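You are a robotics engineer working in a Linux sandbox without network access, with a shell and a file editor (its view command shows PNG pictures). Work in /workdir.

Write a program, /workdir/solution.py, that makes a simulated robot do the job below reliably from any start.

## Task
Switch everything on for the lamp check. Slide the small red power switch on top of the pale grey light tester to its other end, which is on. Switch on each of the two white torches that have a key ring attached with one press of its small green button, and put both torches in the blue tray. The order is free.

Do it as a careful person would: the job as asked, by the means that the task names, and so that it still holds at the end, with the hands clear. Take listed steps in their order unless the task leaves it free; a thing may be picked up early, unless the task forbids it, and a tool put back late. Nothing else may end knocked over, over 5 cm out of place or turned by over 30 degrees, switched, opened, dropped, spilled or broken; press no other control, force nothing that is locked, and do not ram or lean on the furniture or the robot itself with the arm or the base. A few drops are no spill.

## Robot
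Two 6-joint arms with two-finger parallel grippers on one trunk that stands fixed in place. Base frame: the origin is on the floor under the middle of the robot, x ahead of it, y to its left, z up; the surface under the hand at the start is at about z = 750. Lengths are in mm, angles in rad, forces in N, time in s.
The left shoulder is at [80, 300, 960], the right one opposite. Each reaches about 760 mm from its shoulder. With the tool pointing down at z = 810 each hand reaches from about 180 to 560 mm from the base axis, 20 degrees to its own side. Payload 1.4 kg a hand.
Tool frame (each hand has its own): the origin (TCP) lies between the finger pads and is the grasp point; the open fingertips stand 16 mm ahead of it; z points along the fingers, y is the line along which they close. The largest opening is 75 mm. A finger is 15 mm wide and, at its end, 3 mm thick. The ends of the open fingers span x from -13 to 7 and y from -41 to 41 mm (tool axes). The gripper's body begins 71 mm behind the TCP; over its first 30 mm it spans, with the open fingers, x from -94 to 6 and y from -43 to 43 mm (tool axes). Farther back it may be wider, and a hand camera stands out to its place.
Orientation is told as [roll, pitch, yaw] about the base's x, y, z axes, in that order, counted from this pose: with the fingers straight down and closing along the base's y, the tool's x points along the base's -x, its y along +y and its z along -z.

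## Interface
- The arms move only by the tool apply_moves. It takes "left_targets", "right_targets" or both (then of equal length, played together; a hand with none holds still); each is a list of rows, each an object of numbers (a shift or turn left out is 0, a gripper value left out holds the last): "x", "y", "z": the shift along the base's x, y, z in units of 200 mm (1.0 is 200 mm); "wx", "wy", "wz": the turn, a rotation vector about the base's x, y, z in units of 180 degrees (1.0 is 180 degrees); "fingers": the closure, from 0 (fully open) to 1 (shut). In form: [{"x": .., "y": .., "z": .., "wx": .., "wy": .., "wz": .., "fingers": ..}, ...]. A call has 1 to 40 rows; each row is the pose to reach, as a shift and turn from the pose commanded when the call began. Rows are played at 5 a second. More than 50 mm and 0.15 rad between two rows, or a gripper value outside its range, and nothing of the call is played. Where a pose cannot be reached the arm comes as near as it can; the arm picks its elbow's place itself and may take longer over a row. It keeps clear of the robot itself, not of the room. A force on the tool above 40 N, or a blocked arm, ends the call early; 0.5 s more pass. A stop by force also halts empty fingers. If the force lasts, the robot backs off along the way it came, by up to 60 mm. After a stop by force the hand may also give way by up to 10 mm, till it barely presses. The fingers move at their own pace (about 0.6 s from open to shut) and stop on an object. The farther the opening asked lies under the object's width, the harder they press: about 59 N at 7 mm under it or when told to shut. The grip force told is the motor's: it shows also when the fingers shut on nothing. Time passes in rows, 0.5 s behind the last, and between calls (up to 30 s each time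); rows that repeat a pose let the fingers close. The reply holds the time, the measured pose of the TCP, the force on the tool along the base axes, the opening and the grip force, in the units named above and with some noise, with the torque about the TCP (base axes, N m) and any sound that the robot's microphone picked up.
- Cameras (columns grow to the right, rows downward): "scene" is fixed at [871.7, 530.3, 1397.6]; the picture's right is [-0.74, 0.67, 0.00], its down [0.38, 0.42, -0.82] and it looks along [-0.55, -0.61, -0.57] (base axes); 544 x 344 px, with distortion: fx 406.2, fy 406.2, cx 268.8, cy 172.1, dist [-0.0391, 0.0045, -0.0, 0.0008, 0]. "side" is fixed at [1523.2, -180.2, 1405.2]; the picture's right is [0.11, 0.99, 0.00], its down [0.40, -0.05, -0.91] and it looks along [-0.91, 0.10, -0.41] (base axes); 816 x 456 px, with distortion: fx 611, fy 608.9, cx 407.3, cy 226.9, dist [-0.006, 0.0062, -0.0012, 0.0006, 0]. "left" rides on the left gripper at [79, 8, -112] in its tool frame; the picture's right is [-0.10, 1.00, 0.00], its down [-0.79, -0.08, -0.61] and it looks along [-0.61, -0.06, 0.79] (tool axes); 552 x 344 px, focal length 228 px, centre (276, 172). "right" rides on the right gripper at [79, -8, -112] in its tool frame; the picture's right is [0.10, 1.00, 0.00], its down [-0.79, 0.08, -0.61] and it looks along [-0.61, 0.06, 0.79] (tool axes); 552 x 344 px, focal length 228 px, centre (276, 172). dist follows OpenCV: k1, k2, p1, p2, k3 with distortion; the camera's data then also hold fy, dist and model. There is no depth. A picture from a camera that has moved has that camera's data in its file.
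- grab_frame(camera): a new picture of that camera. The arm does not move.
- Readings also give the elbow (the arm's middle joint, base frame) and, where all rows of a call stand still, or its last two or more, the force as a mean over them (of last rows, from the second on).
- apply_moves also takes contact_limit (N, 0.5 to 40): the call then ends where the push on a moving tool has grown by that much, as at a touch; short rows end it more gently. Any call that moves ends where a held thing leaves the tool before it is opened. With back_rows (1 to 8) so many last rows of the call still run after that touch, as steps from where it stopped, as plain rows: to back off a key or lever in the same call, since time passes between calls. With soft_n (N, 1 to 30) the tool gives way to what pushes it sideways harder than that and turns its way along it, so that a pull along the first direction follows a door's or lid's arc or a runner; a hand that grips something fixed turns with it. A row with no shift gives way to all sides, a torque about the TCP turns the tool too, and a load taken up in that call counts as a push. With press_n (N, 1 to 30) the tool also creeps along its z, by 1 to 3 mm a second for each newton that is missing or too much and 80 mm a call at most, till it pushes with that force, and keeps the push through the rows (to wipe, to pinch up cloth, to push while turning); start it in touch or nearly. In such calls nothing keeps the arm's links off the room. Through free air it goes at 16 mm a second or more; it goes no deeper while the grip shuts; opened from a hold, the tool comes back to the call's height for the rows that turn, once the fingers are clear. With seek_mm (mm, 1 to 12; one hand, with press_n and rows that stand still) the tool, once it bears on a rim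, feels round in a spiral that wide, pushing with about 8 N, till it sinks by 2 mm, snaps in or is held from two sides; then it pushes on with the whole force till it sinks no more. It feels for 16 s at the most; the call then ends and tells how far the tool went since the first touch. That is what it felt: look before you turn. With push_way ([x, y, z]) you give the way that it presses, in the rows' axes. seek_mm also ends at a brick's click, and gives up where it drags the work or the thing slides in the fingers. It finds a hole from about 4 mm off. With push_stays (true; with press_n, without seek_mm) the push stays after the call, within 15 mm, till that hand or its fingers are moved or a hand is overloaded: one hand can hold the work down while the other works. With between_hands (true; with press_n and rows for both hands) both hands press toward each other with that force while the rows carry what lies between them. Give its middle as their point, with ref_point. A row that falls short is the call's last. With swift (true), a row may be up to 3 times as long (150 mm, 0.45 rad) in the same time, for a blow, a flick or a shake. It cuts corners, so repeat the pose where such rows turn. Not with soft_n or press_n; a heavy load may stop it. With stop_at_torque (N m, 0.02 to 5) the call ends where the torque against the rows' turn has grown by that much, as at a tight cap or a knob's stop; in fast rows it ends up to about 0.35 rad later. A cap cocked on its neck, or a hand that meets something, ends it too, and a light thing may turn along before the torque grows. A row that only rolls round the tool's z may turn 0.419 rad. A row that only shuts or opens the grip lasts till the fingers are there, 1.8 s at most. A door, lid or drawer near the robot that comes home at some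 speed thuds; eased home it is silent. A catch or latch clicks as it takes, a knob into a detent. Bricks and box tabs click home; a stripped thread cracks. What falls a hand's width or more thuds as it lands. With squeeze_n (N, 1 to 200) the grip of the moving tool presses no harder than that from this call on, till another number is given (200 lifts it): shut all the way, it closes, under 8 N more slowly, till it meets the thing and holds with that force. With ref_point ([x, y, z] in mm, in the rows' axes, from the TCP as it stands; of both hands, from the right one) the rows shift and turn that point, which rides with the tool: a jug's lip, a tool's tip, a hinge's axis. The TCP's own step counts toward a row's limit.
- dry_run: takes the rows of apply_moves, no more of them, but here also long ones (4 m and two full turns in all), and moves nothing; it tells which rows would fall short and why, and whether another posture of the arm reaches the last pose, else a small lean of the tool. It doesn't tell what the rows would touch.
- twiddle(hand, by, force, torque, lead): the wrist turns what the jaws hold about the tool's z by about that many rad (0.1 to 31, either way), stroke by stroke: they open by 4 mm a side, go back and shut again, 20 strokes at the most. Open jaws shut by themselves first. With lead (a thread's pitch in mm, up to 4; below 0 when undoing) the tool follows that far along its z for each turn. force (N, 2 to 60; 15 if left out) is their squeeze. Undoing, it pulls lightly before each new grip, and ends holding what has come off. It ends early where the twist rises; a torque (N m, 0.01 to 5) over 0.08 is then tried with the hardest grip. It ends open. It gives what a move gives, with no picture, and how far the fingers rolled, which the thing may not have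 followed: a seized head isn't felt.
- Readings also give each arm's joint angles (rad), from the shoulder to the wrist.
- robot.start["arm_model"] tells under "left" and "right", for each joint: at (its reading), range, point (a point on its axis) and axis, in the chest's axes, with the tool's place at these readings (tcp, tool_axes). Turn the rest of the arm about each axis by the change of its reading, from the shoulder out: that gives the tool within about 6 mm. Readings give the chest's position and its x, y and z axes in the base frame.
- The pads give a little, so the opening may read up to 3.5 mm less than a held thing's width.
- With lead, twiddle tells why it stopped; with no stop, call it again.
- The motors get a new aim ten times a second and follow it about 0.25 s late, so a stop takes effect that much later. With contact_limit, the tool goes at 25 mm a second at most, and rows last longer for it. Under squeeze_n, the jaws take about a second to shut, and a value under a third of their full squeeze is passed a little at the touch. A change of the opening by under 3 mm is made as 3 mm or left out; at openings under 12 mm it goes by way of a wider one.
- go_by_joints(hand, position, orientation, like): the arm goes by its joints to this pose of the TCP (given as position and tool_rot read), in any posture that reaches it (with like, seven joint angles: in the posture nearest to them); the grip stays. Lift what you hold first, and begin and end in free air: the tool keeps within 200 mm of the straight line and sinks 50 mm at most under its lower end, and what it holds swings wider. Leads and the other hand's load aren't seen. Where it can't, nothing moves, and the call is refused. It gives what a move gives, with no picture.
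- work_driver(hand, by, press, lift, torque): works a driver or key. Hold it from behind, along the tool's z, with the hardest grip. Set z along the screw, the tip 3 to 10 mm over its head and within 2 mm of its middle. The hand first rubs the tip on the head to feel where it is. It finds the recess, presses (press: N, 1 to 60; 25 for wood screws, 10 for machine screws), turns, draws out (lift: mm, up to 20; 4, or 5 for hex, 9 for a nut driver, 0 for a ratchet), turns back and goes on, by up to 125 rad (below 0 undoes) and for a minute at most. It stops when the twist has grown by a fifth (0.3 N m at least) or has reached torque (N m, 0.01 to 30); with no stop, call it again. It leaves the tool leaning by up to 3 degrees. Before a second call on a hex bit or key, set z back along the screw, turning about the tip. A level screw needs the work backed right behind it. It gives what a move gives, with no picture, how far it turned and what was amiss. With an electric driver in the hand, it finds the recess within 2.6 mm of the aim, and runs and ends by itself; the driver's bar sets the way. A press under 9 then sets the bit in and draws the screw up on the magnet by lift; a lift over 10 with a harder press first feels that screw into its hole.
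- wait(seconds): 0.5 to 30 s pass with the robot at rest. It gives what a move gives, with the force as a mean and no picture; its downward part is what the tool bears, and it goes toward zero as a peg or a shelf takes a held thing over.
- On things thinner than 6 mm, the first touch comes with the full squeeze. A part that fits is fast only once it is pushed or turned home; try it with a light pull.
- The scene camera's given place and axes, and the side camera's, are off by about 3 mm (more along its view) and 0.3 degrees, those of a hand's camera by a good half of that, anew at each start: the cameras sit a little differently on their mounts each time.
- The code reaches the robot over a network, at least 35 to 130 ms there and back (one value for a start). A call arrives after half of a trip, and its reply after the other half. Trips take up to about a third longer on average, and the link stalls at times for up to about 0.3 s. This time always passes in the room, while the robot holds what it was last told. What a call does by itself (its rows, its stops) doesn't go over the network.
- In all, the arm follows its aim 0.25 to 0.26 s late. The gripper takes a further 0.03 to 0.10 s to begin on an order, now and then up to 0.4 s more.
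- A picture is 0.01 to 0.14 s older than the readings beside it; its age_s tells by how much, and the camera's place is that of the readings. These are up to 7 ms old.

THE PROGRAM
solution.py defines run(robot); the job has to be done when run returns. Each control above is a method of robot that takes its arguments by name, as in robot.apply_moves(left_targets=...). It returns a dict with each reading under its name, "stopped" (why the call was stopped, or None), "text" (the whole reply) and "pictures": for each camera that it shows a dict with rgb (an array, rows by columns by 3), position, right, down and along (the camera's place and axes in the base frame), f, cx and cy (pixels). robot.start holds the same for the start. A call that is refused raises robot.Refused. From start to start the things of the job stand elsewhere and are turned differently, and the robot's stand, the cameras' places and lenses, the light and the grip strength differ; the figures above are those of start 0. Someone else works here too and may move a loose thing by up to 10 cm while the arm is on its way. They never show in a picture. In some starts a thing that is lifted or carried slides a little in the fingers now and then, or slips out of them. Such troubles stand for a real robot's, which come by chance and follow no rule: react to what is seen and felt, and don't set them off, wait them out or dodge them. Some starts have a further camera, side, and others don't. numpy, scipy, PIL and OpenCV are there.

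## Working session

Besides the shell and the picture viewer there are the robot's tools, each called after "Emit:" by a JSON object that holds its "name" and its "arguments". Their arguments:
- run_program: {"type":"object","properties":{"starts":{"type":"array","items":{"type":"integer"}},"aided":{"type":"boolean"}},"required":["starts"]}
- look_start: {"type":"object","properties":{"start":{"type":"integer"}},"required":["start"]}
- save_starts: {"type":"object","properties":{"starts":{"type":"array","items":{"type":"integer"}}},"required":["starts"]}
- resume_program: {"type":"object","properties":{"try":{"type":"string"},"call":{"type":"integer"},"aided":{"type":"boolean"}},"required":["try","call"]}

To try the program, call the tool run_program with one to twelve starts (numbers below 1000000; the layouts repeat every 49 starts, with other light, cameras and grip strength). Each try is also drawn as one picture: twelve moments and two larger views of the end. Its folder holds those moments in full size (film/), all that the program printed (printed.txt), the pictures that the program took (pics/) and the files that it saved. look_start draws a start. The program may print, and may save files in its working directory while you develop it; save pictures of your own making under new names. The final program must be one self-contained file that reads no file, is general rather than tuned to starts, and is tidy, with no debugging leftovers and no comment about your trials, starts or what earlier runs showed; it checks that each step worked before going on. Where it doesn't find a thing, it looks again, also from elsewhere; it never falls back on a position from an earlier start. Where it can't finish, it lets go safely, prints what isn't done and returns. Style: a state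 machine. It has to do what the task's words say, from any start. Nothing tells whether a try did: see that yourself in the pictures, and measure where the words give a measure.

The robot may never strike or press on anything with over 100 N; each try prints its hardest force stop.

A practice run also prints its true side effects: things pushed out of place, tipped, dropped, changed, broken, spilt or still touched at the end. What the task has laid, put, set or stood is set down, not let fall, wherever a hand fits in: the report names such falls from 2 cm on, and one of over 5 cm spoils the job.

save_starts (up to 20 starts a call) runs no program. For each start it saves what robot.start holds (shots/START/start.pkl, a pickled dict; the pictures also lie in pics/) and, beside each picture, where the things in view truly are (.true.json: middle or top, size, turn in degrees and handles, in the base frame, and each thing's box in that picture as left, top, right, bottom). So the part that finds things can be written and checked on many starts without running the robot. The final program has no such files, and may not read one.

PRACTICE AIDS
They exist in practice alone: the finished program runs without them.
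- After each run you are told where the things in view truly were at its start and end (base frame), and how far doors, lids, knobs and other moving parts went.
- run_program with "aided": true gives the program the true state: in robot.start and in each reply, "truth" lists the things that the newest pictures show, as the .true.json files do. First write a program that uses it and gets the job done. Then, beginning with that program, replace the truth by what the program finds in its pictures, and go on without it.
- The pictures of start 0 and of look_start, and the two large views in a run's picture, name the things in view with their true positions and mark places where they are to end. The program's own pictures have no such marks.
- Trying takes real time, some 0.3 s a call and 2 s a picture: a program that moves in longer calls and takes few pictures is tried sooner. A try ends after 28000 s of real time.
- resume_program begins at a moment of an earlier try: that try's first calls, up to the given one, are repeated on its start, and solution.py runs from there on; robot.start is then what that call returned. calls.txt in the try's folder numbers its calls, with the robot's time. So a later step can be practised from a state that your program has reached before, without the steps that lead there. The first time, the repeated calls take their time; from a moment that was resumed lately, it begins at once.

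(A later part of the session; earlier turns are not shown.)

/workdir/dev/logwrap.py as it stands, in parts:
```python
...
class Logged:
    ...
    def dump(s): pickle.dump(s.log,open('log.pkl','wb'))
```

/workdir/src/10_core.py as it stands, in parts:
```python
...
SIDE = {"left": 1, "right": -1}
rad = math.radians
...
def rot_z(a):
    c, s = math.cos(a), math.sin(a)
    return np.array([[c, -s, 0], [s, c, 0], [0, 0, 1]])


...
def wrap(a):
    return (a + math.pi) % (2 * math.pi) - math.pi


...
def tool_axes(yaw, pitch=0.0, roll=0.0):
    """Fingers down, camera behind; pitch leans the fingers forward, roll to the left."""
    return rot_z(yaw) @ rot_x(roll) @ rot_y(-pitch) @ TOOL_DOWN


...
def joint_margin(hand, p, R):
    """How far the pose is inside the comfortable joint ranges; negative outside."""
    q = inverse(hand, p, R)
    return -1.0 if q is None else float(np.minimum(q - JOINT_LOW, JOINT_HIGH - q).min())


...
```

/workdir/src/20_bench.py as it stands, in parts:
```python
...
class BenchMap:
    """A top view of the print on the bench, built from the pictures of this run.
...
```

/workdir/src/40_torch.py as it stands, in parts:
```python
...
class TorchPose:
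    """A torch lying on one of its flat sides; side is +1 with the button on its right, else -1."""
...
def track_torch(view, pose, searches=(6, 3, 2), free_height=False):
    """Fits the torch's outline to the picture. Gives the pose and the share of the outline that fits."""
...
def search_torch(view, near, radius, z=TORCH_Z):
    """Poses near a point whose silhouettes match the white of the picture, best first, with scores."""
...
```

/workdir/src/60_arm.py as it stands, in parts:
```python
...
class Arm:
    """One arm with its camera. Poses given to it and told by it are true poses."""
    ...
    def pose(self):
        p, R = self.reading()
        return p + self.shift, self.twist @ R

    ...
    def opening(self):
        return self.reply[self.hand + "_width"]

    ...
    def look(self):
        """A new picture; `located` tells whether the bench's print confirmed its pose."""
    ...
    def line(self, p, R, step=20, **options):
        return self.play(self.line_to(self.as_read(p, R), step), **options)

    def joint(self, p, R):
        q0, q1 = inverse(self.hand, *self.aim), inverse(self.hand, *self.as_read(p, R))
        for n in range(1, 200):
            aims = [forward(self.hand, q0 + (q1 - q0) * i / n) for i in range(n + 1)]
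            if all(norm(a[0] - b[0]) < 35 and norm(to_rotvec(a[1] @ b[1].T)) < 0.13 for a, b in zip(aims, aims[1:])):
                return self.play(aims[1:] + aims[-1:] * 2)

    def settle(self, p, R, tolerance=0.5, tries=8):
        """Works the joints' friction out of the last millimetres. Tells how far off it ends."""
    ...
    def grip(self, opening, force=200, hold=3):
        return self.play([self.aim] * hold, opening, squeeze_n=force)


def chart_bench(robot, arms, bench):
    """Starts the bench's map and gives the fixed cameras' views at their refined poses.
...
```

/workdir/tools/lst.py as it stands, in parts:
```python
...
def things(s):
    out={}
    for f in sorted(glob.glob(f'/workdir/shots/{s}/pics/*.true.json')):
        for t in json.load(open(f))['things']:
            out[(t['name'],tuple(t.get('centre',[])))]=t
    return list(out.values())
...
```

```bash
cd /workdir; cat src/60_arm.py dev/logwrap.py dev/e4.py; cat tools/mont.py tools/lst.py tools/zoom.py; cat runs/007_start5/printed.txt; ls runs/007_start5/pics
```

```text
# ---------------------------------------------------------------- the arms

class Trouble(Exception):
    """A step did not work."""


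class Arm:
    """One arm with its camera. Poses given to it and told by it are true poses."""

    PLAY = np.array([2.0, 9.0, 4.0, 1.5, 1.5, 3.0]) * 1e-3

    def __init__(self, robot, hand, bench):
        self.robot, self.hand, self.bench = robot, hand, bench
        self.mount = Mount(hand)
        self.reply = robot.start
        self.aim = self.reading()
        self.shift, self.twist = np.zeros(3), np.eye(3)
        self.home = self.reading()

    def reading(self):
        roll, pitch, yaw = self.reply[self.hand + "_tool_rot"]
        return (np.array(self.reply[self.hand + "_position"], float),
                rot_z(yaw) @ rot_y(pitch) @ rot_x(roll) @ TOOL_DOWN)

    def pose(self):
        p, R = self.reading()
        return p + self.shift, self.twist @ R

    def as_read(self, p, R):
        return np.asarray(p, float) - self.shift, self.twist.T @ R

    def opening(self):
        return self.reply[self.hand + "_width"]

    def view_of(self, picture):
        if self.opening() > FULL_OPENING - 0.5 and len(self.mount.evidence) < 8:
            self.mount.learn(View(picture))
        return self.mount.view(picture, *self.pose(), self.opening())

    def trust(self, view):
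        """Takes a located view as the hand's true pose."""
        (p, R), (read_p, read_R) = self.mount.tool_pose(view), self.reading()
        self.shift, self.twist = p - read_p, R @ read_R.T

    def look(self):
        """A new picture; `located` tells whether the bench's print confirmed its pose."""
        view = self.view_of(self.robot.grab_frame(camera=self.hand)["pictures"][self.hand])
        located = self.bench.locate(view, (6.0, 0.03), 24) or self.bench.locate(view, (10.0, 0.08), 48)
        if located:
            view = located
            self.trust(view)
            self.bench.add(view)
        view.located = bool(located)
        return view

    def play(self, aims, opening=None, **options):
        """Plays a list of aims, which are poses as read. Tells why it was stopped, if it was."""
        while aims:
            p0, R0 = self.aim
            rows = []
            for p, R in aims[:40]:
                turn = to_rotvec(R @ R0.T)
                if rows and norm(turn) > 2.5:
                    break
                row = dict(zip(("x", "y", "z", "wx", "wy", "wz"), np.r_[(p - p0) / 200, turn / math.pi].tolist()))
                if opening is not None:
                    row["fingers"] = float(np.clip(1 - opening / FULL_OPENING, 0, 1))
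                rows.append(row)
            self.reply = self.robot.apply_moves(**{self.hand + "_targets": rows}, **options)
            if self.reply["stopped"]:
                self.aim = self.reading()
                return self.reply["stopped"]
            self.aim, aims = aims[len(rows) - 1], aims[len(rows):]
        return None

    def line_to(self, aim, step, hold=2):
        (p0, R0), (p, R) = self.aim, aim
        turn = to_rotvec(R @ R0.T)
        n = max(1, math.ceil(norm(p - p0) / step), math.ceil(norm(turn) / 0.1))
        return [(p0 + (p - p0) * i / n, from_rotvec(turn * i / n) @ R0) for i in list(range(1, n + 1)) + [n] * hold]

    def line(self, p, R, step=20, **options):
        return self.play(self.line_to(self.as_read(p, R), step), **options)

    def joint(self, p, R):
        q0, q1 = inverse(self.hand, *self.aim), inverse(self.hand, *self.as_read(p, R))
        for n in range(1, 200):
            aims = [forward(self.hand, q0 + (q1 - q0) * i / n) for i in range(n + 1)]
            if all(norm(a[0] - b[0]) < 35 and norm(to_rotvec(a[1] @ b[1].T)) < 0.13 for a, b in zip(aims, aims[1:])):
                return self.play(aims[1:] + aims[-1:] * 2)

    def settle(self, p, R, tolerance=0.5, tries=8):
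        """Works the joints' friction out of the last millimetres. Tells how far off it ends."""
        goal = self.as_read(p, R)
        wanted = inverse(self.hand, *goal)
        for i in range(tries):
            now = self.reading()
            if norm(now[0] - goal[0]) < tolerance and norm(to_rotvec(now[1] @ goal[1].T)) < 0.015:
                break
            q, aimed = inverse(self.hand, *now), inverse(self.hand, *self.aim)
            if wanted is None or q is None or aimed is None:
                break
            way = np.sign(wanted - q)
            slack = np.maximum(self.PLAY - (aimed - q) * way, 0) * (np.abs(wanted - q) > 0.001)
            lead = np.clip(aimed - q + slack * way, -0.03, 0.03)
            if self.play(self.line_to(forward(self.hand, wanted + lead), 10, hold=1)):
                break
        print('   settle',i,(self.reading()[0]-goal[0]).round(1)) #DEV
        return norm(self.reading()[0] - goal[0])

    def grip(self, opening, force=200, hold=3):
        return self.play([self.aim] * hold, opening, squeeze_n=force)


def chart_bench(robot, arms, bench):
    """Starts the bench's map and gives the fixed cameras' views at their refined poses.

    At the start the hands are where they are read, which gives the map its scale and place.
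    """
    pictures = robot.start["pictures"]
    fixed = {name: View(pictures[name]) for name in ("scene", "side") if name in pictures}
    rough = BenchMap()
    for i, view in enumerate(fixed.values()):
        rough.add((i and rough.locate(view, (4.0, 0.007), 30)) or view)
    anchors = []
    for arm in arms:
        view = rough.locate(arm.view_of(pictures[arm.hand]), (10.0, 0.08), 48)
        if view:
            anchors.append((arm, view, *arm.mount.tool_pose(view)))
    turn = np.eye(3)
    if len(anchors) == 2:
        seen, read = anchors[0][2] - anchors[1][2], arms[0].reading()[0] - arms[1].reading()[0]
        turn = rot_z(math.atan2(read[1], read[0]) - math.atan2(seen[1], seen[0]))
    for arm, view, p, R in anchors:
        view = view.placed(arm.reading()[0] + turn @ (view.c - p), turn @ view.R)
        arm.trust(view)
        bench.add(view)
    for name, view in fixed.items():
        located = bench.locate(view, (3.0, 0.005), 24)
        print('chart',name,len(anchors),located and ((located.c-view.c).round(1),np.degrees(to_rotvec(located.R@view.R.T)).round(2))) #DEV
        fixed[name] = located or view
        bench.add(fixed[name])
    return fixed


import pickle
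np.set_printoptions(suppress=True,linewidth=170)
class Logged:
    def __init__(s,r): s.r=r; s.start=r.start; s.Refused=r.Refused; s.log=[('start',{},r.start)]; s.truth=r.start.get('truth')
    def __getattr__(s,n):
        def f(**k):
            o=getattr(s.r,n)(**k); s.log.append((n,k,o))
            if o.get('truth'): s.truth=o['truth']
            x=[l for l in o.get('text','').split('\n') if not l.startswith(('time','left_','right_','chest','taken','left joints allow','right joints allow'))]
            if x: print('   >>',len(s.log)-1,n,x)
            return o
        return f
    def dump(s): pickle.dump(s.log,open('log.pkl','wb'))
def seek(arm,near,radius=20):
    v=arm.look()
    c=search_torch(v,near,radius)
    a=c[0][1]; b=[p for s,p in c if abs(wrap(p.yaw-a.yaw))>2][0]
    best=max((track_torch(v,TorchPose(p.p,p.yaw,sd)) for p in (a,b) for sd in (1,-1)),key=lambda r:r[1])
    t,q=best; f,qf=track_torch(v,t,(2,2),True)
    print('torch',v.located,t.p.round(1),round(math.degrees(t.yaw),1),t.side,round(q,2),'free z',f.p[2].round(1),'fix',arm.shift.round(1),np.degrees(to_rotvec(arm.twist)).round(1))
    return t,v
def button(r):
    return [(t['now']) for t in (r.truth or []) if t['name']=='torch button']
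def run(robot):
    r=Logged(robot)
    try:
        bench=BenchMap(); arms=[Arm(r,h,bench) for h in ('left','right')]
        chart_bench(r,arms,bench)
        A=arms[1]
        T=min([t for t in r.truth if t['name']=='torch'],key=lambda t:t['centre'][0]); print(T)
        t=TorchPose(T['centre'],rad(T['yaw']))
        def goal(t,x,dyaw,z,y=1.5):
            return np.r_[(t.p+rot_z(t.yaw)@[x,y,0])[:2],z],tool_axes(t.yaw+math.pi+rad(dyaw))
        p,R=goal(t,10,0,830); A.joint(p,R); t,v=seek(A,t.p)
        for x,dy,y in ((15,0,1),(13,0,1),(11,0,1),(9,0,1)):
            p,R=goal(t,x,dy,800,y); A.line(p,R,opening=48); A.settle(p,R,1.5); t,v=seek(A,t.p)
            p,R=goal(t,x,dy,773,y); A.line(p,R,10); A.settle(p,R); t,v=seek(A,t.p)
            p,R=goal(t,x,dy,773,y); A.settle(p,R)
            for f in (3,8,15,30):
                A.grip(0,f,hold=8); print('x',x,'dy',dy,'force',f,'width',A.opening(),A.reply['right_finger_force'],button(r))
                if f in (3,30): t2,v=seek(A,t.p); print('   moved',(rot_z(-t.yaw)@(t2.p-t.p)).round(1),round(math.degrees(t2.yaw-t.yaw),1),button(r))
            A.grip(48,hold=4)
            p,R=goal(t,x,dy,800,y); A.line(p,R); t,v=seek(A,t.p)
    finally:
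        r.dump()
import pickle,sys,cv2,numpy as np
def mont(ims,cols):
    h=max(i.shape[0] for i in ims); w=max(i.shape[1] for i in ims)
    rows=(len(ims)+cols-1)//cols
    M=np.zeros((rows*h,cols*w,3),np.uint8)
    for k,i in enumerate(ims):
        M[k//cols*h:k//cols*h+i.shape[0],k%cols*w:k%cols*w+i.shape[1]]=i
    return M
def save(n,im): cv2.imwrite(n,im[:,:,::-1])
def lab(i,t):
    i=np.ascontiguousarray(i).copy(); cv2.putText(i,str(t),(3,16),0,0.55,(0,0,0),3);cv2.putText(i,str(t),(3,16),0,0.55,(255,255,0),1); return i
def load(s): return pickle.load(open(f'/workdir/shots/{s}/start.pkl','rb'))
if __name__=='__main__':
    cam=sys.argv[1]; ss=[int(x) for x in sys.argv[3:]]
    save(sys.argv[2],mont([lab(load(s)['pictures'][cam]['rgb'],s) for s in ss],3 if cam!='side' else 2))
import json,glob,pickle,sys
import numpy as np
def things(s):
    out={}
    for f in sorted(glob.glob(f'/workdir/shots/{s}/pics/*.true.json')):
        for t in json.load(open(f))['things']:
            out[(t['name'],tuple(t.get('centre',[])))]=t
    return list(out.values())
if __name__=='__main__':
  for s in range(30):
    d=pickle.load(open(f'/workdir/shots/{s}/start.pkl','rb'))
    print(s,list(d['pictures']), 'scene',d['pictures']['scene']['position'],d['pictures']['scene']['rgb'].shape, 'side',d['pictures']['side']['position'] if 'side' in d['pictures'] else None, d['left_position'],d['right_position'],d['chest position'])
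    for t in things(s):
        if t['name'] in('torch','blue parts tray','light tester','tester power slider'):
            print('    ',t['name'],t['centre'],t.get('yaw'),t.get('tilt'),t.get('size'),t.get('axis'),t.get('now'),t.get('shut_open'),t.get('foot_top_z'))
import sys,cv2,numpy as np
sys.path.insert(0,'/workdir/tools')
from mont import *
# zoom.py out cols scale x0,y0,x1,y1 files...
out,cols,sc=sys.argv[1],int(sys.argv[2]),float(sys.argv[3]); box=sys.argv[4]
ims=[]
for f in sys.argv[5:]:
    im=cv2.imread(f)[:,:,::-1]
    if box!='-':
        x0,y0,x1,y1=map(int,box.split(',')); im=im[y0:y1,x0:x1]
    ims.append(lab(cv2.resize(im,None,fx=sc,fy=sc,interpolation=cv2.INTER_CUBIC if sc>1 else cv2.INTER_AREA),f.split('/')[-1][:-4]))
save(out,mont(ims,cols))
chart scene 2 (array([-6. ,  0.4, -2.8]), array([ 0.07,  0.03, -0.02]))
chart side 2 (array([-2.5,  0.1,  3.2]), array([ 0.06, -0.26,  0.14]))
{'name': 'torch', 'centre': [376.0, -88.0, 762.0], 'size': [63.0, 26.0, 32.0], 'yaw': 140.0, 'tilt': 100, 'foot_top_z': [745.0, 779.0]}
torch True [375.3 -88.8 762.2] 140.1 1 0.99 free z 763.6 fix [ 0.9 -6.3 -0.8] [-0.9  1.4 -1.2]
   settle 1 [ 0.2 -0.   0.2]
torch True [375.4 -88.7 762.2] 140.2 1 1.0 free z 763.1 fix [ 1.4 -7.6 -1.2] [-1.1  1.3 -1.3]
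   settle 7 [0.1 0.2 0.4]
torch True [375.4 -88.6 762.2] 140.1 1 0.98 free z 762.5 fix [ 1.5 -7.1 -0.7] [-1.1  1.3 -1.3]
   settle 7 [ 0.5 -0.1  0.1]
   >> 24 apply_moves ['heard: click']
x 15 dy 0 force 3 width 28.8 5.8 [0.4]
torch True [369.  -90.1 762.2] 312.7 -1 0.49 free z 759.5 fix [ 0.7 -6.6 -1.3] [-1.   1.4 -1.1]
   moved [4.  5.3 0. ] 172.6 [0.4]
x 15 dy 0 force 8 width 28.8 5.8 [0.4]
x 15 dy 0 force 15 width 28.5 15.2 [0.6]
x 15 dy 0 force 30 width 28.0 25.9 [0.8]
torch True [373.6 -74.6 762.2] 5.5 -1 0.44 free z 761.3 fix [ 0.7 -6.7 -1.2] [-1.   1.4 -1.1]
   moved [10.4 -9.6  0. ] -134.6 []
torch True [375.1 -90.2 762.2] 137.5 1 0.98 free z 762.7 fix [ 1.1 -6.4 -1.5] [-1.1  1.4 -1.1]
   settle 4 [-0.4 -0.3 -0.1]
torch True [375.  -90.2 762.2] 137.4 1 1.0 free z 762.9 fix [ 0.6 -6.1 -1.4] [-1.   1.4 -1.1]
   settle 2 [-0.4  0.1 -0.1]
torch True [375.1 -90.2 762.2] 137.4 1 0.94 free z 762.4 fix [ 0.3 -6.1 -1.1] [-1.1  1.5 -1. ]
   settle 7 [-1.  -0.9 -0.7]
x 13 dy 0 force 3 width 29.8 4.4 [-0.0]
torch True [375.6 -80.  762.2] -6.3 1 0.4 free z 758.3 fix [ 0.4 -6.2 -1. ] [-1.   1.4 -1.1]
   moved [ 6.5 -7.9  0. ] -143.7 [-0.0]
x 13 dy 0 force 8 width 29.5 5.9 [-0.0]
x 13 dy 0 force 15 width 29.2 14.6 [0.1]
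x 13 dy 0 force 30 width 29.0 27.2 [0.2]
torch True [375.4 -80.2 762.2] -6.9 1 0.38 free z 758.3 fix [ 0.4 -6.4 -1.1] [-1.1  1.4 -1.1]
   moved [ 6.5 -7.6  0. ] -144.3 [0.2]
torch True [373.4 -91.9 762.2] 135.6 1 1.0 free z 762.9 fix [ 1.2 -6.7 -1.4] [-1.   1.4 -1.3]
   settle 1 [-0.6  0.7  0.2]
torch True [373.3 -92.  762.2] 135.7 1 1.0 free z 763.0 fix [ 0.4 -5.8 -1.6] [-1.   1.4 -0.9]
   settle 5 [-0.3  0.1  0. ]
torch True [373.4 -91.9 762.2] 135.6 1 0.96 free z 762.4 fix [ 1.  -6.9 -0.8] [-1.   1.4 -1.2]
   settle 5 [ 0.  -0.3  0.1]
x 11 dy 0 force 3 width 30.5 3.0 [-0.0]
torch True [368.2 -99.4 762.2] 125.2 -1 0.35 free z 763.7 fix [ 0.5 -6.5 -1.3] [-1.1  1.4 -1.2]
   moved [-1.5  9.   0. ] -10.4 [-0.0]
x 11 dy 0 force 8 width 30.2 6.8 [-0.0]
x 11 dy 0 force 15 width 30.0 15.8 [-0.0]
   >> 79 apply_moves ['heard: click']
x 11 dy 0 force 30 width 29.0 27.4 [0.5]
torch True [366.9 -93.1 762.2] 303.5 1 0.44 free z 764.8 fix [ 0.7 -7.  -1.3] [-1.1  1.4 -1.2]
   moved [3.8 5.4 0. ] 167.9 []
torch True [375.  -94.2 762.2] 129.9 1 0.97 free z 763.0 fix [ 1.  -6.4 -1.3] [-1.1  1.4 -1.1]
   settle 1 [ 0.7 -0.7 -0. ]
torch True [374.9 -94.3 762.2] 129.8 1 0.99 free z 763.2 fix [ 0.1 -5.6 -1.5] [-1.   1.5 -0.9]
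   settle 7 [-0.3 -0.1 -0. ]
torch True [375.  -94.4 762.2] 129.8 1 0.97 free z 762.9 fix [ 0.1 -6.1 -1.4] [-1.   1.5 -1. ]
   settle 5 [-0.1 -0.1 -0.4]
x 9 dy 0 force 3 width 30.5 6.1 [-0.0]
torch True [373.8 -81.3 762.2] 355.4 -1 0.31 free z 759.8 fix [ 0.6 -5.8 -0.8] [-1.   1.3 -1. ]
   moved [10.8 -7.5  0. ] 225.6 [-0.0]
x 9 dy 0 force 8 width 30.5 6.4 [-0.0]
x 9 dy 0 force 15 width 30.2 15.2 [-0.0]
x 9 dy 0 force 30 width 30.0 28.0 [-0.0]
torch True [373.9 -81.4 762.2] 355.3 -1 0.28 free z 759.4 fix [ 0.6 -5.8 -0.8] [-1.   1.3 -1. ]
   moved [10.7 -7.4  0. ] 225.4 [-0.0]
torch True [373.4 -95.5 762.2] 129.4 1 1.0 free z 763.3 fix [ 1.  -6.7 -1.3] [-1.   1.4 -1.2]
000_left.json
000_left.png
000_right.json
000_right.png
000_scene.json
000_scene.png
000_side.json
000_side.png
003_right.json
003_right.png
006_right.json
006_right.png
018_right.json
018_right.png
030_right.json
030_right.png
035_right.json
035_right.png
038_right.json
038_right.png
045_right.json
045_right.png
050_right.json
050_right.png
062_right.json
062_right.png
067_right.json
067_right.png
070_right.json
070_right.png
074_right.json
074_right.png
082_right.json
082_right.png
091_right.json
091_right.png
096_right.json
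096_right.png
099_right.json
099_right.png
103_right.json
103_right.png
113_right.json
113_right.png
121_right.json
121_right.png
126_right.json
126_right.png
130_right.json
130_right.png
```

```bash
cd /workdir; P=runs/007_start5/pics; python tools/zoom.py v/a.png 3 1.6 120,60,440,320 $P/006_right.png $P/018_right.png $P/030_right.png $P/035_right.png $P/038_right.png $P/062_right.png $P/082_right.png $P/091_right.png $P/096_right.png; ls runs/007_start5 runs/007_start5/film; cat runs/007_start5/calls.txt | sed -n 15,40p | cut -c1-200
```

```text
runs/007_start5:
calls.txt
film
film.png
log.pkl
pics
printed.txt
solution.py

runs/007_start5/film:
00_0s.png
01_11s.png
02_22s.png
03_37s.png
04_49s.png
05_63s.png
06_75s.png
07_86s.png
08_99s.png
09_111s.png
10_125s.png
11_133s.png
15 18.6 s grab_frame
16 20.0 s apply_moves
17 21.0 s apply_moves
18 21.9 s apply_moves
19 22.9 s apply_moves
20 24.0 s apply_moves
21 25.0 s apply_moves
22 26.0 s apply_moves
23 26.9 s apply_moves
24 30.5 s apply_moves
25 30.6 s grab_frame
26 33.1 s apply_moves
27 35.3 s apply_moves
28 37.5 s apply_moves
29 37.6 s grab_frame
30 39.5 s apply_moves
31 40.9 s apply_moves
32 41.0 s grab_frame
33 42.6 s apply_moves
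34 43.5 s apply_moves
35 44.5 s apply_moves
36 45.7 s apply_moves
37 46.9 s apply_moves
38 47.0 s grab_frame
39 49.2 s apply_moves
40 50.1 s apply_moves
```

View /workdir/v/a.png

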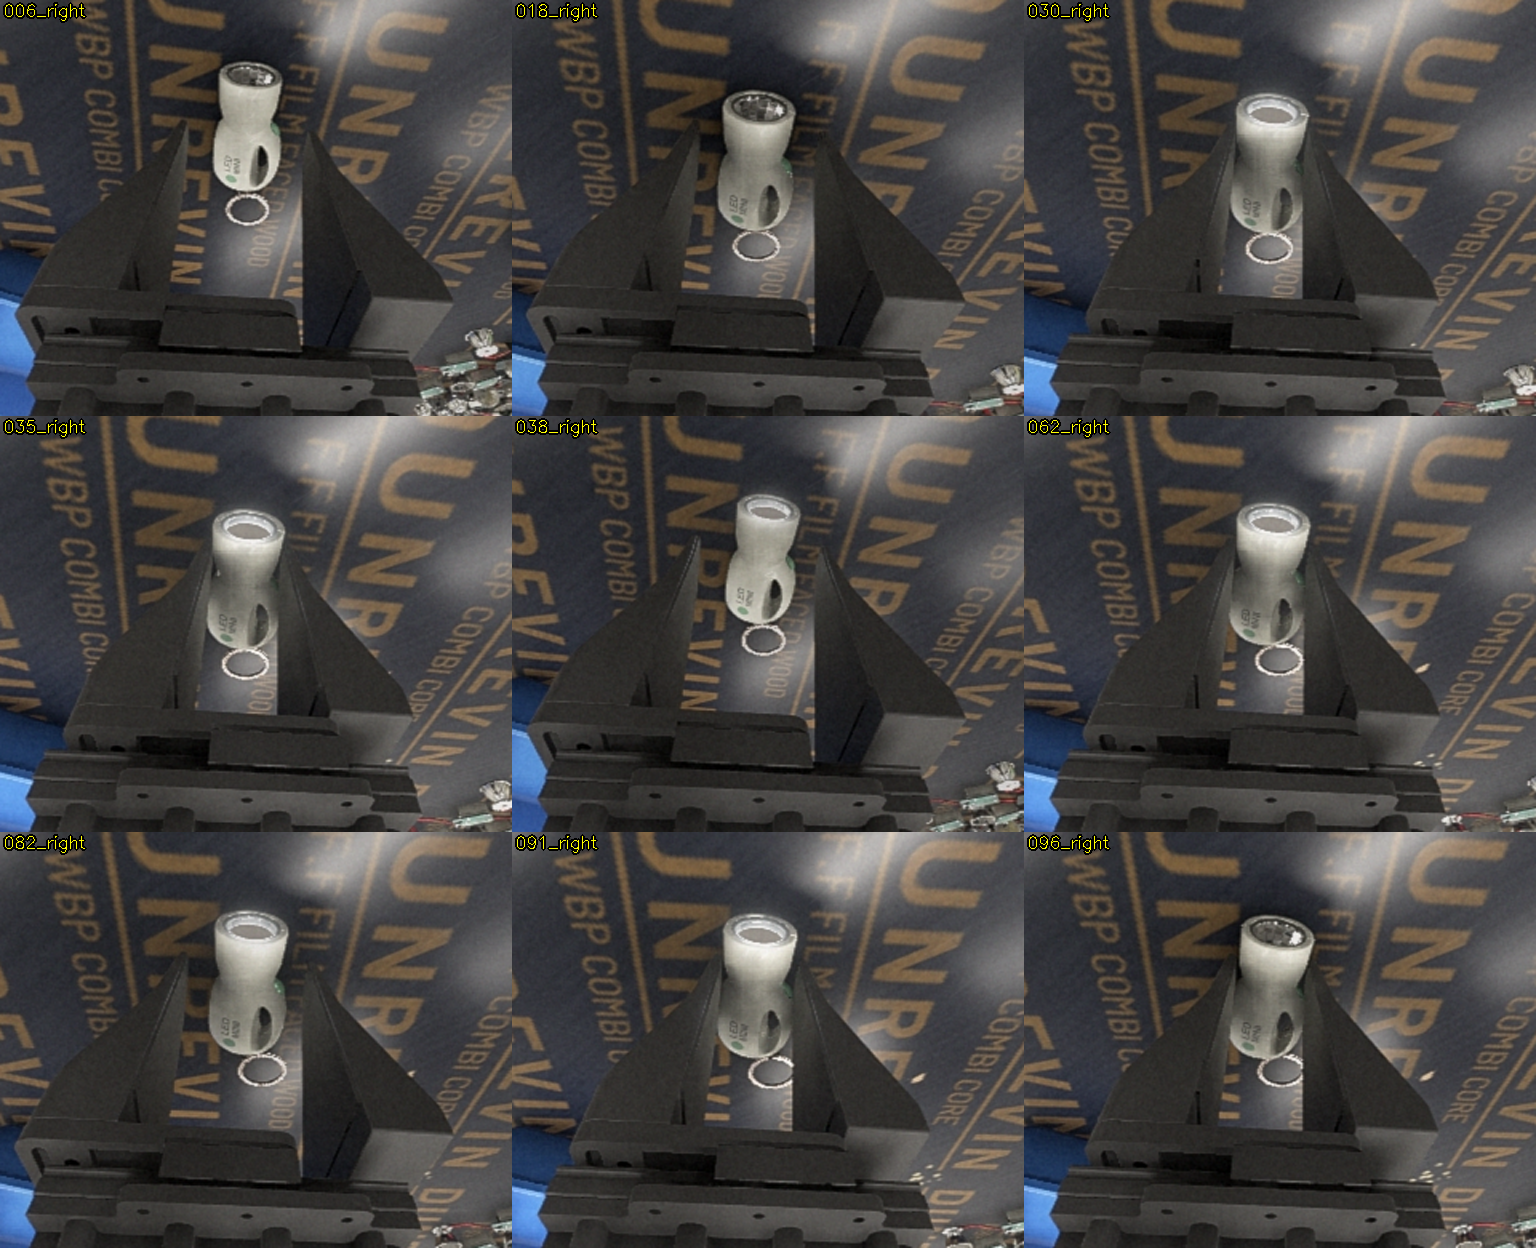

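```bash
cd /workdir; cat > dev/e5.py <<'EOF'
import sys,os
def seek(arm,near,radius=20):
    v=arm.look()
    c=search_torch(v,near,radius)
    a=c[0][1]; b=[p for s,p in c if abs(wrap(p.yaw-a.yaw))>2][0]
    t,q=max((track_torch(v,TorchPose(p.p,p.yaw,1)) for p in (a,b)),key=lambda r:r[1])
    return t,q
def button(r):
    return [(t['now']) for t in (r.truth or []) if t['name']=='torch button']
def run(robot):
    r=Logged(robot)
    out=open('res.txt','w'); so=sys.stdout; sys.stdout=open('dbg.txt','w')
    try:
        bench=BenchMap(); arms=[Arm(r,h,bench) for h in ('left','right')]
        chart_bench(r,arms,bench)
        s=int(os.getcwd().split('start')[-1])
        plan=eval(open('/workdir/dev/plan.txt').read())[s]
        def goal(t,d,x,dyaw,z,y=1.0,pitch=0,roll=0):
            return np.r_[(t.p+rot_z(t.yaw)@[x,y,0])[:2],z],tool_axes(t.yaw+math.pi*d+rad(dyaw),rad(pitch),rad(roll))
        d=plan[0][0]
        best=max(((joint_margin(A.hand,*goal(TorchPose(T['centre'],rad(T['yaw'])),d,10,0,773)),i,j) for i,A in enumerate(arms) for j,T in enumerate(r.truth) if T['name']=='torch'))
        A=arms[best[1]]; T=r.truth[best[2]]; print(best,T,file=out)
        t=TorchPose(T['centre'],rad(T['yaw']))
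        p,R=goal(t,d,10,0,830); A.joint(p,R); t,q=seek(A,t.p)
        for d,x,dy,z,y,pitch,roll in plan:
            p,R=goal(t,d,x,dy,795,y,pitch,roll); A.line(p,R,opening=48); t,q=seek(A,t.p)
            p,R=goal(t,d,x,dy,z,y,pitch,roll); A.line(p,R,10); A.settle(p,R,0.7); t,q=track_torch(A.look(),t,(3,2))
            p,R=goal(t,d,x,dy,z,y,pitch,roll); A.settle(p,R,0.4)
            e=rot_z(-t.yaw)@(A.pose()[0]-t.p)
            res=[]
            for f in (4,10,20):
                A.grip(0,f,hold=8); n=A.reply['text'].count('click'); res.append((f,A.opening(),n))
                if n: break
            t2,q2=track_torch(A.look(),t); b=button(r)
            A.grip(48,hold=4); n=A.reply['text'].count('click')
            print(f'd{d} x{x} dy{dy} z{z} y{y} p{pitch} r{roll} | true',e[:2].round(1),A.pose()[0][2].round(1),'q',round(q,2),res,'open',n,'btn',b,'moved',(rot_z(-t.yaw)@(t2.p-t.p))[:2].round(1),round(math.degrees(t2.yaw-t.yaw),1),round(q2,2),file=out,flush=True)
            p,R=goal(t,d,x,dy,795,y,pitch,roll); A.line(p,R)
    finally:
        r.dump(); sys.stdout=so
EOF
cat > /tmp/f.py <<'EOF'
import sys; sys.path.insert(0,'/workdir/tools')
exec(open('/workdir/src/10_core.py').read())
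from lst import things
for s in range(30):
    T=things(s)
    tr=[t for t in T if t['name']=='blue parts tray'][0]; te=[t for t in T if t['name']=='light tester'][0]
    o=f"{s} tray {tr['centre'][:2]} {tr['yaw']} tester {te['centre'][:2]} "
    for t in T:
        if t['name']=='torch':
            p=np.array(t['centre']);p[2]=773
            o+=f"| {t['centre'][:2]} {t['yaw']} "+' '.join(f"{h[0]}{d}:{joint_margin(h,p,tool_axes(rad(t['yaw'])+math.pi*d)):.2f}" for h in SIDE for d in (0,1) if joint_margin(h,p,tool_axes(rad(t['yaw'])+math.pi*d))>0)
    print(o)
EOF
python /tmp/f.py
```

```text
0 tray [383.0, -273.0] 144.0 tester [490.0, 250.0] | [423.0, 75.0] 155.0 l1:0.42 r0:0.06| [645.0, 36.0] -44.0 
1 tray [361.0, -96.0] -120.0 tester [440.0, 300.0] | [374.0, 215.0] 58.0 l0:0.73 l1:0.15| [508.0, -9.0] 126.0 
2 tray [498.0, -299.0] 90.0 tester [490.0, 200.0] | [510.0, -7.0] -67.0 | [651.0, -103.0] -110.0 | [640.0, 570.0] 159.0 
3 tray [498.0, -249.0] 102.0 tester [490.0, 300.0] | [465.0, 28.0] -134.0 l0:0.22 l1:0.30| [588.0, 14.0] -130.0 
4 tray [329.0, -147.0] 106.0 tester [440.0, 250.0] | [412.0, 174.0] -19.0 l0:0.59| [540.0, 93.0] 13.0 
5 tray [456.0, -327.0] 23.0 tester [490.0, 200.0] | [376.0, -88.0] 140.0 r0:0.14 r1:0.66| [541.0, 25.0] 167.0 | [640.0, 570.0] 159.0 
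6 tray [560.0, -134.0] -120.0 tester [540.0, 300.0] | [459.0, 136.0] 95.0 l1:0.48| [606.0, 153.0] 114.0 
7 tray [563.0, -257.0] -84.0 tester [540.0, 250.0] | [508.0, 78.0] 166.0 | [639.0, -42.0] -56.0 
8 tray [444.0, -115.0] 85.0 tester [440.0, 300.0] | [386.0, 82.0] 64.0 l0:0.29 l1:0.55| [519.0, 100.0] -103.0 l0:0.23 l1:0.21
9 tray [487.0, -79.0] -79.0 tester [540.0, 300.0] | [470.0, 118.0] -135.0 l0:0.04 l1:0.44| [663.0, 129.0] 9.0 
10 tray [373.0, -343.0] 83.0 tester [490.0, 200.0] | [368.0, -116.0] 165.0 r1:0.67| [595.0, -58.0] 166.0 | [640.0, 570.0] 159.0 
11 tray [479.0, -300.0] 118.0 tester [540.0, 200.0] | [529.0, 45.0] -134.0 l0:0.08| [627.0, 108.0] -1.0 | [690.0, 570.0] 159.0 
12 tray [438.0, -306.0] -146.0 tester [440.0, 250.0] | [337.0, 24.0] 61.0 l0:0.14 l1:0.63 r0:0.43| [473.0, -108.0] -172.0 r1:0.30
13 tray [444.0, -291.0] 164.0 tester [440.0, 250.0] | [390.0, -23.0] -17.0 l0:0.28 r0:0.47| [549.0, -59.0] 74.0 
14 tray [544.0, -307.0] 135.0 tester [540.0, 250.0] | [520.0, -125.0] -143.0 | [604.0, -21.0] 134.0 
15 tray [368.0, -315.0] -1.0 tester [440.0, 250.0] | [466.0, 132.0] -50.0 l0:0.39| [459.0, -54.0] 23.0 r0:0.22
16 tray [403.0, -192.0] -38.0 tester [490.0, 250.0] | [529.0, 4.0] -91.0 | [594.0, -140.0] -172.0 
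17 tray [427.0, -326.0] -142.0 tester [490.0, 250.0] | [459.0, 50.0] -165.0 l1:0.28| [599.0, 150.0] -66.0 
18 tray [434.0, -260.0] 151.0 tester [540.0, 200.0] | [526.0, 92.0] 157.0 | [598.0, -45.0] 52.0 | [690.0, 570.0] 159.0 
19 tray [454.0, -297.0] 120.0 tester [490.0, 200.0] | [360.0, -31.0] 99.0 l1:0.37 r0:0.56| [596.0, -88.0] 29.0 | [640.0, 570.0] 159.0 
20 tray [377.0, -264.0] -77.0 tester [490.0, 250.0] | [417.0, -44.0] 13.0 l0:0.13 r0:0.38| [596.0, 45.0] 4.0 
21 tray [418.0, -97.0] 170.0 tester [540.0, 300.0] | [508.0, 104.0] -79.0 l0:0.19| [649.0, 215.0] 64.0 
22 tray [563.0, -211.0] -35.0 tester [540.0, 200.0] | [455.0, 24.0] -72.0 l0:0.18 r0:0.02| [578.0, 49.0] 110.0 | [690.0, 570.0] 159.0 
23 tray [297.0, -144.0] 116.0 tester [440.0, 250.0] | [363.0, 41.0] -111.0 l0:0.60 l1:0.08 r1:0.30| [553.0, 147.0] 158.0 
24 tray [463.0, -200.0] -81.0 tester [490.0, 250.0] | [399.0, 123.0] -16.0 l0:0.57| [594.0, 135.0] -49.0 
25 tray [450.0, -214.0] 8.0 tester [490.0, 300.0] | [374.0, 94.0] -87.0 l0:0.63| [572.0, -16.0] 93.0 
26 tray [505.0, -190.0] -7.0 tester [490.0, 300.0] | [372.0, 8.0] 123.0 l1:0.42 r0:0.50 r1:0.21| [507.0, 48.0] 58.0 l0:0.18 l1:0.21
27 tray [588.0, -218.0] -68.0 tester [311.0, 240.0] | [337.0, 80.0] -146.0 l0:0.13 l1:0.72 r1:0.22| [433.0, 201.0] 59.0 l0:0.64 l1:0.14
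28 tray [493.0, -180.0] 168.0 tester [490.0, 200.0] | [389.0, -4.0] -103.0 l0:0.42 r1:0.39| [515.0, 30.0] 88.0 | [640.0, 570.0] 159.0 
29 tray [467.0, -291.0] 1.0 tester [540.0, 200.0] | [429.0, -102.0] 95.0 r0:0.53 r1:0.00| [595.0, 4.0] -103.0 | [690.0, 570.0] 159.0 
```

```bash
cd /workdir; cat > dev/plan.txt <<'EOF'
{5:[(1,x,0,773,1,0,0) for x in (14,15,16,17,18,19,20,21,22,24)],
 10:[(1,x,0,770,1,0,0) for x in (16,18,20,22,24)]+[(1,x,0,776,1,0,0) for x in (12,14,16,18,20)],
 19:[(0,x,0,773,1,0,0) for x in (6,7,8,9,10,11,12,13,14,16)],
 1:[(0,x,0,770,1,0,0) for x in (7,9,11,13,15)]+[(0,x,0,776,1,0,0) for x in (7,9,11,13,15)]}
EOF
cat src/*.py dev/logwrap.py dev/e5.py > solution.py
```

```text
(no output)
```

Emit:
{"name": "run_program", "arguments": {"starts": [5,10,19,1], "aided": true}}

```text
start 5: the program ran to its end; ended at 238 s after 202 calls; force stops 0; side effects: none; picture: runs/008_start5/film.png
truly, at the start (base frame, mm): tester power slider middle [547.0, 171.0, 817.0], slid to 0.0 (shut 0.0, open 10.0); torch middle [376.0, -88.0, 762.0], turned 140.0 degrees; blue parts tray middle [456.0, -327.0, 770.0], turned 23.0 degrees; torch middle [541.0, 25.0, 762.0], turned 167.0 degrees; light tester middle [490.0, 200.0, 781.0], turned -90.0 degrees; press lever middle [639.0, 462.0, 1002.0], turned to -0.0 degrees (shut 0.0, open 100.0); press ram middle [690.0, 420.0, 910.0], slid to -0.0 (shut 0.0, open 52.0); screw jar middle [560.0, 610.0, 780.0], turned 90.0 degrees; mating upper half middle [670.0, 88.0, 757.0], turned 41.0 degrees; torch middle [640.0, 570.0, 762.0], turned 159.0 degrees; hair tie middle [767.0, -412.0, 811.0], turned 90.0 degrees; light module middle [681.0, -70.0, 755.0], turned -96.0 degrees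; steel parts dish middle [400.0, 670.0, 767.0], turned 90.0 degrees; light module middle [720.0, -109.0, 755.0], turned -80.0 degrees; tuck box lid middle [770.0, -420.0, 804.0], turned to -0.0 degrees (shut 0.0, open 150.0); lower shell middle [685.0, 49.0, 757.0], turned 71.0 degrees
truly, at the end (base frame, mm): tester power slider middle [547.0, 171.0, 817.0], slid to 0.0 (shut 0.0, open 10.0); torch button middle [379.0, -93.0, 764.0], slid to -0.0 (shut 0.0, open 1.0); torch middle [375.0, -105.0, 762.0], turned 129.0 degrees; blue parts tray middle [456.0, -327.0, 770.0], turned 23.0 degrees; torch middle [541.0, 25.0, 762.0], turned 167.0 degrees; light tester middle [490.0, 200.0, 781.0], turned -90.0 degrees; press lever middle [639.0, 462.0, 1002.0], turned to -0.0 degrees (shut 0.0, open 100.0); press ram middle [690.0, 420.0, 910.0], slid to -0.0 (shut 0.0, open 52.0); light module middle [681.0, -70.0, 755.0], turned -96.0 degrees; light module middle [684.0, -11.0, 757.0], turned -131.0 degrees; lower shell middle [685.0, 49.0, 757.0], turned 71.0 degrees; mating upper half middle [670.0, 88.0, 757.0], turned 41.0 degrees; light module middle [720.0, -109.0, 755.0], turned -80.0 degrees; screw jar middle [560.0, 610.0, 780.0], turned 90.0 degrees; light module middle [716.0, -27.0, 757.0], turned -106.0 degrees; light module middle [723.0, -55.0, 757.0], turned 59.0 degrees
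truly, parts that move: tester power slider slides from 0 (shut) to 10 (open) mm: 0 at the start, 0 to 0 on the way, 0 at the end; press lever turns from 0 (shut) to 100 (open) degrees: -0 at the start, -0 to -0 on the way, -0 at the end; press ram slides from 0 (shut) to 52 (open) mm: -0 at the start, -0 to -0 on the way, -0 at the end; tuck box lid turns from 0 (shut) to 150 (open) degrees: -0 at the start, -0 to -0 on the way, -0 at the end; torch button slides from 0 (shut) to 1 (open) mm: -0 at the start, -0 to 0.8 on the way, -0 at the end

start 10: the program ran to its end; ended at 202 s after 165 calls; force stops 0; side effects: none; picture: runs/008_start10/film.png
truly, at the start (base frame, mm): tester power slider middle [547.0, 171.0, 817.0], slid to 0.0 (shut 0.0, open 10.0); torch middle [368.0, -116.0, 762.0], turned 165.0 degrees; blue parts tray middle [373.0, -343.0, 770.0], turned 83.0 degrees; torch middle [595.0, -58.0, 762.0], turned 166.0 degrees; light tester middle [490.0, 200.0, 781.0], turned -90.0 degrees; press lever middle [639.0, 462.0, 1002.0], turned to -0.0 degrees (shut 0.0, open 100.0); press ram middle [690.0, 420.0, 910.0], slid to -0.0 (shut 0.0, open 52.0); screw jar middle [560.0, 610.0, 780.0], turned 90.0 degrees; mating upper half middle [670.0, 88.0, 757.0], turned 41.0 degrees; torch middle [640.0, 570.0, 762.0], turned 159.0 degrees; hair tie middle [767.0, -412.0, 811.0], turned 90.0 degrees; light module middle [681.0, -70.0, 755.0], turned -96.0 degrees; steel parts dish middle [400.0, 670.0, 767.0], turned 90.0 degrees; light module middle [720.0, -109.0, 755.0], turned -80.0 degrees; tuck box lid middle [770.0, -420.0, 804.0], turned to -0.0 degrees (shut 0.0, open 150.0); lower shell middle [685.0, 49.0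, 757.0], turned 71.0 degrees
truly, at the end (base frame, mm): tester power slider middle [547.0, 171.0, 817.0], slid to 0.0 (shut 0.0, open 10.0); torch button middle [380.0, -106.0, 764.0], slid to -0.0 (shut 0.0, open 1.0); torch middle [381.0, -118.0, 762.0], turned 151.0 degrees; blue parts tray middle [373.0, -343.0, 770.0], turned 83.0 degrees; torch middle [595.0, -58.0, 762.0], turned 166.0 degrees; light tester middle [490.0, 200.0, 781.0], turned -90.0 degrees; press lever middle [639.0, 462.0, 1002.0], turned to -0.0 degrees (shut 0.0, open 100.0); press ram middle [690.0, 420.0, 910.0], slid to -0.0 (shut 0.0, open 52.0); light module middle [681.0, -70.0, 755.0], turned -96.0 degrees; light module middle [684.0, -11.0, 757.0], turned -131.0 degrees; light module middle [720.0, -109.0, 755.0], turned -80.0 degrees; lower shell middle [685.0, 49.0, 757.0], turned 71.0 degrees; screw jar middle [560.0, 610.0, 780.0], turned 90.0 degrees; light module middle [723.0, -55.0, 757.0], turned 59.0 degrees; mating upper half middle [670.0, 88.0, 757.0], turned 41.0 degrees; light module middle [716.0, -27.0, 757.0], turned -106.0 degrees
truly, parts that move: tester power slider slides from 0 (shut) to 10 (open) mm: 0 at the start, 0 to 0 on the way, 0 at the end; press lever turns from 0 (shut) to 100 (open) degrees: -0 at the start, -0 to -0 on the way, -0 at the end; press ram slides from 0 (shut) to 52 (open) mm: -0 at the start, -0 to -0 on the way, -0 at the end; tuck box lid turns from 0 (shut) to 150 (open) degrees: -0 at the start, -0 to -0 on the way, -0 at the end; torch button slides from 0 (shut) to 1 (open) mm: -0 at the start, -0 to 0.8 on the way, -0 at the end

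start 19: the program ran to its end; ended at 217 s after 188 calls; force stops 0; side effects: none; picture: runs/008_start19/film.png
truly, at the start (base frame, mm): tester power slider middle [547.0, 171.0, 817.0], slid to 0.0 (shut 0.0, open 10.0); torch middle [360.0, -31.0, 762.0], turned 99.0 degrees; blue parts tray middle [454.0, -297.0, 770.0], turned 120.0 degrees; torch middle [596.0, -88.0, 762.0], turned 29.0 degrees; light tester middle [490.0, 200.0, 781.0], turned -90.0 degrees; press lever middle [639.0, 462.0, 1002.0], turned to -0.0 degrees (shut 0.0, open 100.0); press ram middle [690.0, 420.0, 910.0], slid to -0.0 (shut 0.0, open 52.0); screw jar middle [560.0, 610.0, 780.0], turned 90.0 degrees; mating upper half middle [670.0, 88.0, 757.0], turned 41.0 degrees; torch middle [640.0, 570.0, 762.0], turned 159.0 degrees; light module middle [681.0, -70.0, 755.0], turned -96.0 degrees; hair tie middle [767.0, -412.0, 811.0], turned 90.0 degrees; steel parts dish middle [400.0, 670.0, 767.0], turned 90.0 degrees; light module middle [720.0, -109.0, 755.0], turned -80.0 degrees; tuck box lid middle [770.0, -420.0, 804.0], turned to -0.0 degrees (shut 0.0, open 150.0); lower shell middle [685.0, 49.0, 757.0], turned 71.0 degrees
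truly, at the end (base frame, mm): tester power slider middle [547.0, 171.0, 817.0], slid to 0.0 (shut 0.0, open 10.0); torch middle [360.0, -40.0, 762.0], turned 81.0 degrees; blue parts tray middle [454.0, -297.0, 770.0], turned 120.0 degrees; torch middle [596.0, -88.0, 762.0], turned 29.0 degrees; light tester middle [490.0, 200.0, 781.0], turned -90.0 degrees; press lever middle [639.0, 462.0, 1002.0], turned to -0.0 degrees (shut 0.0, open 100.0); press ram middle [690.0, 420.0, 910.0], slid to -0.0 (shut 0.0, open 52.0); light module middle [681.0, -70.0, 755.0], turned -96.0 degrees; light module middle [684.0, -11.0, 757.0], turned -131.0 degrees; mating upper half middle [670.0, 88.0, 757.0], turned 41.0 degrees; lower shell middle [685.0, 49.0, 757.0], turned 71.0 degrees; light module middle [716.0, -27.0, 757.0], turned -106.0 degrees; light module middle [723.0, -55.0, 757.0], turned 59.0 degrees; screw jar middle [560.0, 610.0, 780.0], turned 90.0 degrees; light module middle [720.0, -109.0, 755.0], turned -80.0 degrees; mating upper half middle [730.0, 43.0, 757.0], turned -166.0 degrees
truly, parts that move: tester power slider slides from 0 (shut) to 10 (open) mm: 0 at the start, 0 to 0 on the way, 0 at the end; press lever turns from 0 (shut) to 100 (open) degrees: -0 at the start, -0 to -0 on the way, -0 at the end; press ram slides from 0 (shut) to 52 (open) mm: -0 at the start, -0 to -0 on the way, -0 at the end; tuck box lid turns from 0 (shut) to 150 (open) degrees: -0 at the start, -0 to -0 on the way, -0 at the end

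start 1: the program ran to its end; ended at 240 s after 208 calls; force stops 0; side effects: none; picture: runs/008_start1/film.png
truly, at the start (base frame, mm): tester power slider middle [497.0, 271.0, 817.0], slid to 0.0 (shut 0.0, open 10.0); torch middle [374.0, 215.0, 762.0], turned 58.0 degrees; blue parts tray middle [361.0, -96.0, 770.0], turned -120.0 degrees; torch middle [508.0, -9.0, 762.0], turned 126.0 degrees; light tester middle [440.0, 300.0, 781.0], turned -90.0 degrees; mating upper half middle [620.0, 188.0, 757.0], turned 41.0 degrees; index card middle [560.0, -520.0, 751.0], turned 90.0 degrees; lower shell middle [635.0, 149.0, 757.0], turned 71.0 degrees; hair tie middle [717.0, -312.0, 811.0], turned 90.0 degrees; press ram middle [640.0, 520.0, 910.0], slid to -0.0 (shut 0.0, open 52.0); tuck box lid middle [720.0, -320.0, 804.0], turned to -0.0 degrees (shut 0.0, open 150.0); tuck box middle [717.0, -320.0, 777.0], turned 90.0 degrees; light module middle [634.0, 89.0, 757.0], turned -131.0 degrees; microfibre cloth middle [348.0, -613.0, 753.0], its own corners [[456.0, -715.0, 753.0], [451.0, -511.0, 753.0], [245.0, -515.0, 753.0], [250.0, -719.0, 754.0]], 100% lying open; press lever middle [589.0, 562.0, 1002.0], turned to -0.0 degrees (shut 0.0, open 100.0); mating upper half middle [680.0, 143.0, 757.0], turned -166.0 degrees
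truly, at the end (base frame, mm): tester power slider middle [496.0, 271.0, 817.0], slid to 0.0 (shut 0.0, open 10.0); torch middle [357.0, 216.0, 762.0], turned 36.0 degrees; blue parts tray middle [361.0, -96.0, 770.0], turned -120.0 degrees; torch middle [508.0, -9.0, 762.0], turned 126.0 degrees; light tester middle [440.0, 301.0, 781.0], turned -90.0 degrees; mating upper half middle [620.0, 188.0, 757.0], turned 41.0 degrees; lower shell middle [635.0, 149.0, 757.0], turned 71.0 degrees; index card middle [560.0, -520.0, 751.0], turned 90.0 degrees; light module middle [634.0, 89.0, 757.0], turned -131.0 degrees; hair tie middle [717.0, -312.0, 811.0], turned 90.0 degrees; mating upper half middle [680.0, 143.0, 757.0], turned -166.0 degrees; light module middle [631.0, 30.0, 755.0], turned -96.0 degrees; tuck box lid middle [720.0, -320.0, 804.0], turned to -0.0 degrees (shut 0.0, open 150.0); mating upper half middle [699.0, 185.0, 755.0], turned 161.0 degrees; tuck box middle [717.0, -320.0, 777.0], turned 90.0 degrees; light module middle [666.0, 73.0, 757.0], turned -106.0 degrees
truly, parts that move: tester power slider slides from 0 (shut) to 10 (open) mm: 0 at the start, 0 to 0 on the way, 0 at the end; press ram slides from 0 (shut) to 52 (open) mm: -0 at the start, -0 to -0 on the way, -0 at the end; tuck box lid turns from 0 (shut) to 150 (open) degrees: -0 at the start, -0 to -0 on the way, -0 at the end; press lever turns from 0 (shut) to 100 (open) degrees: -0 at the start, -0 to -0 on the way, -0 at the end
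```

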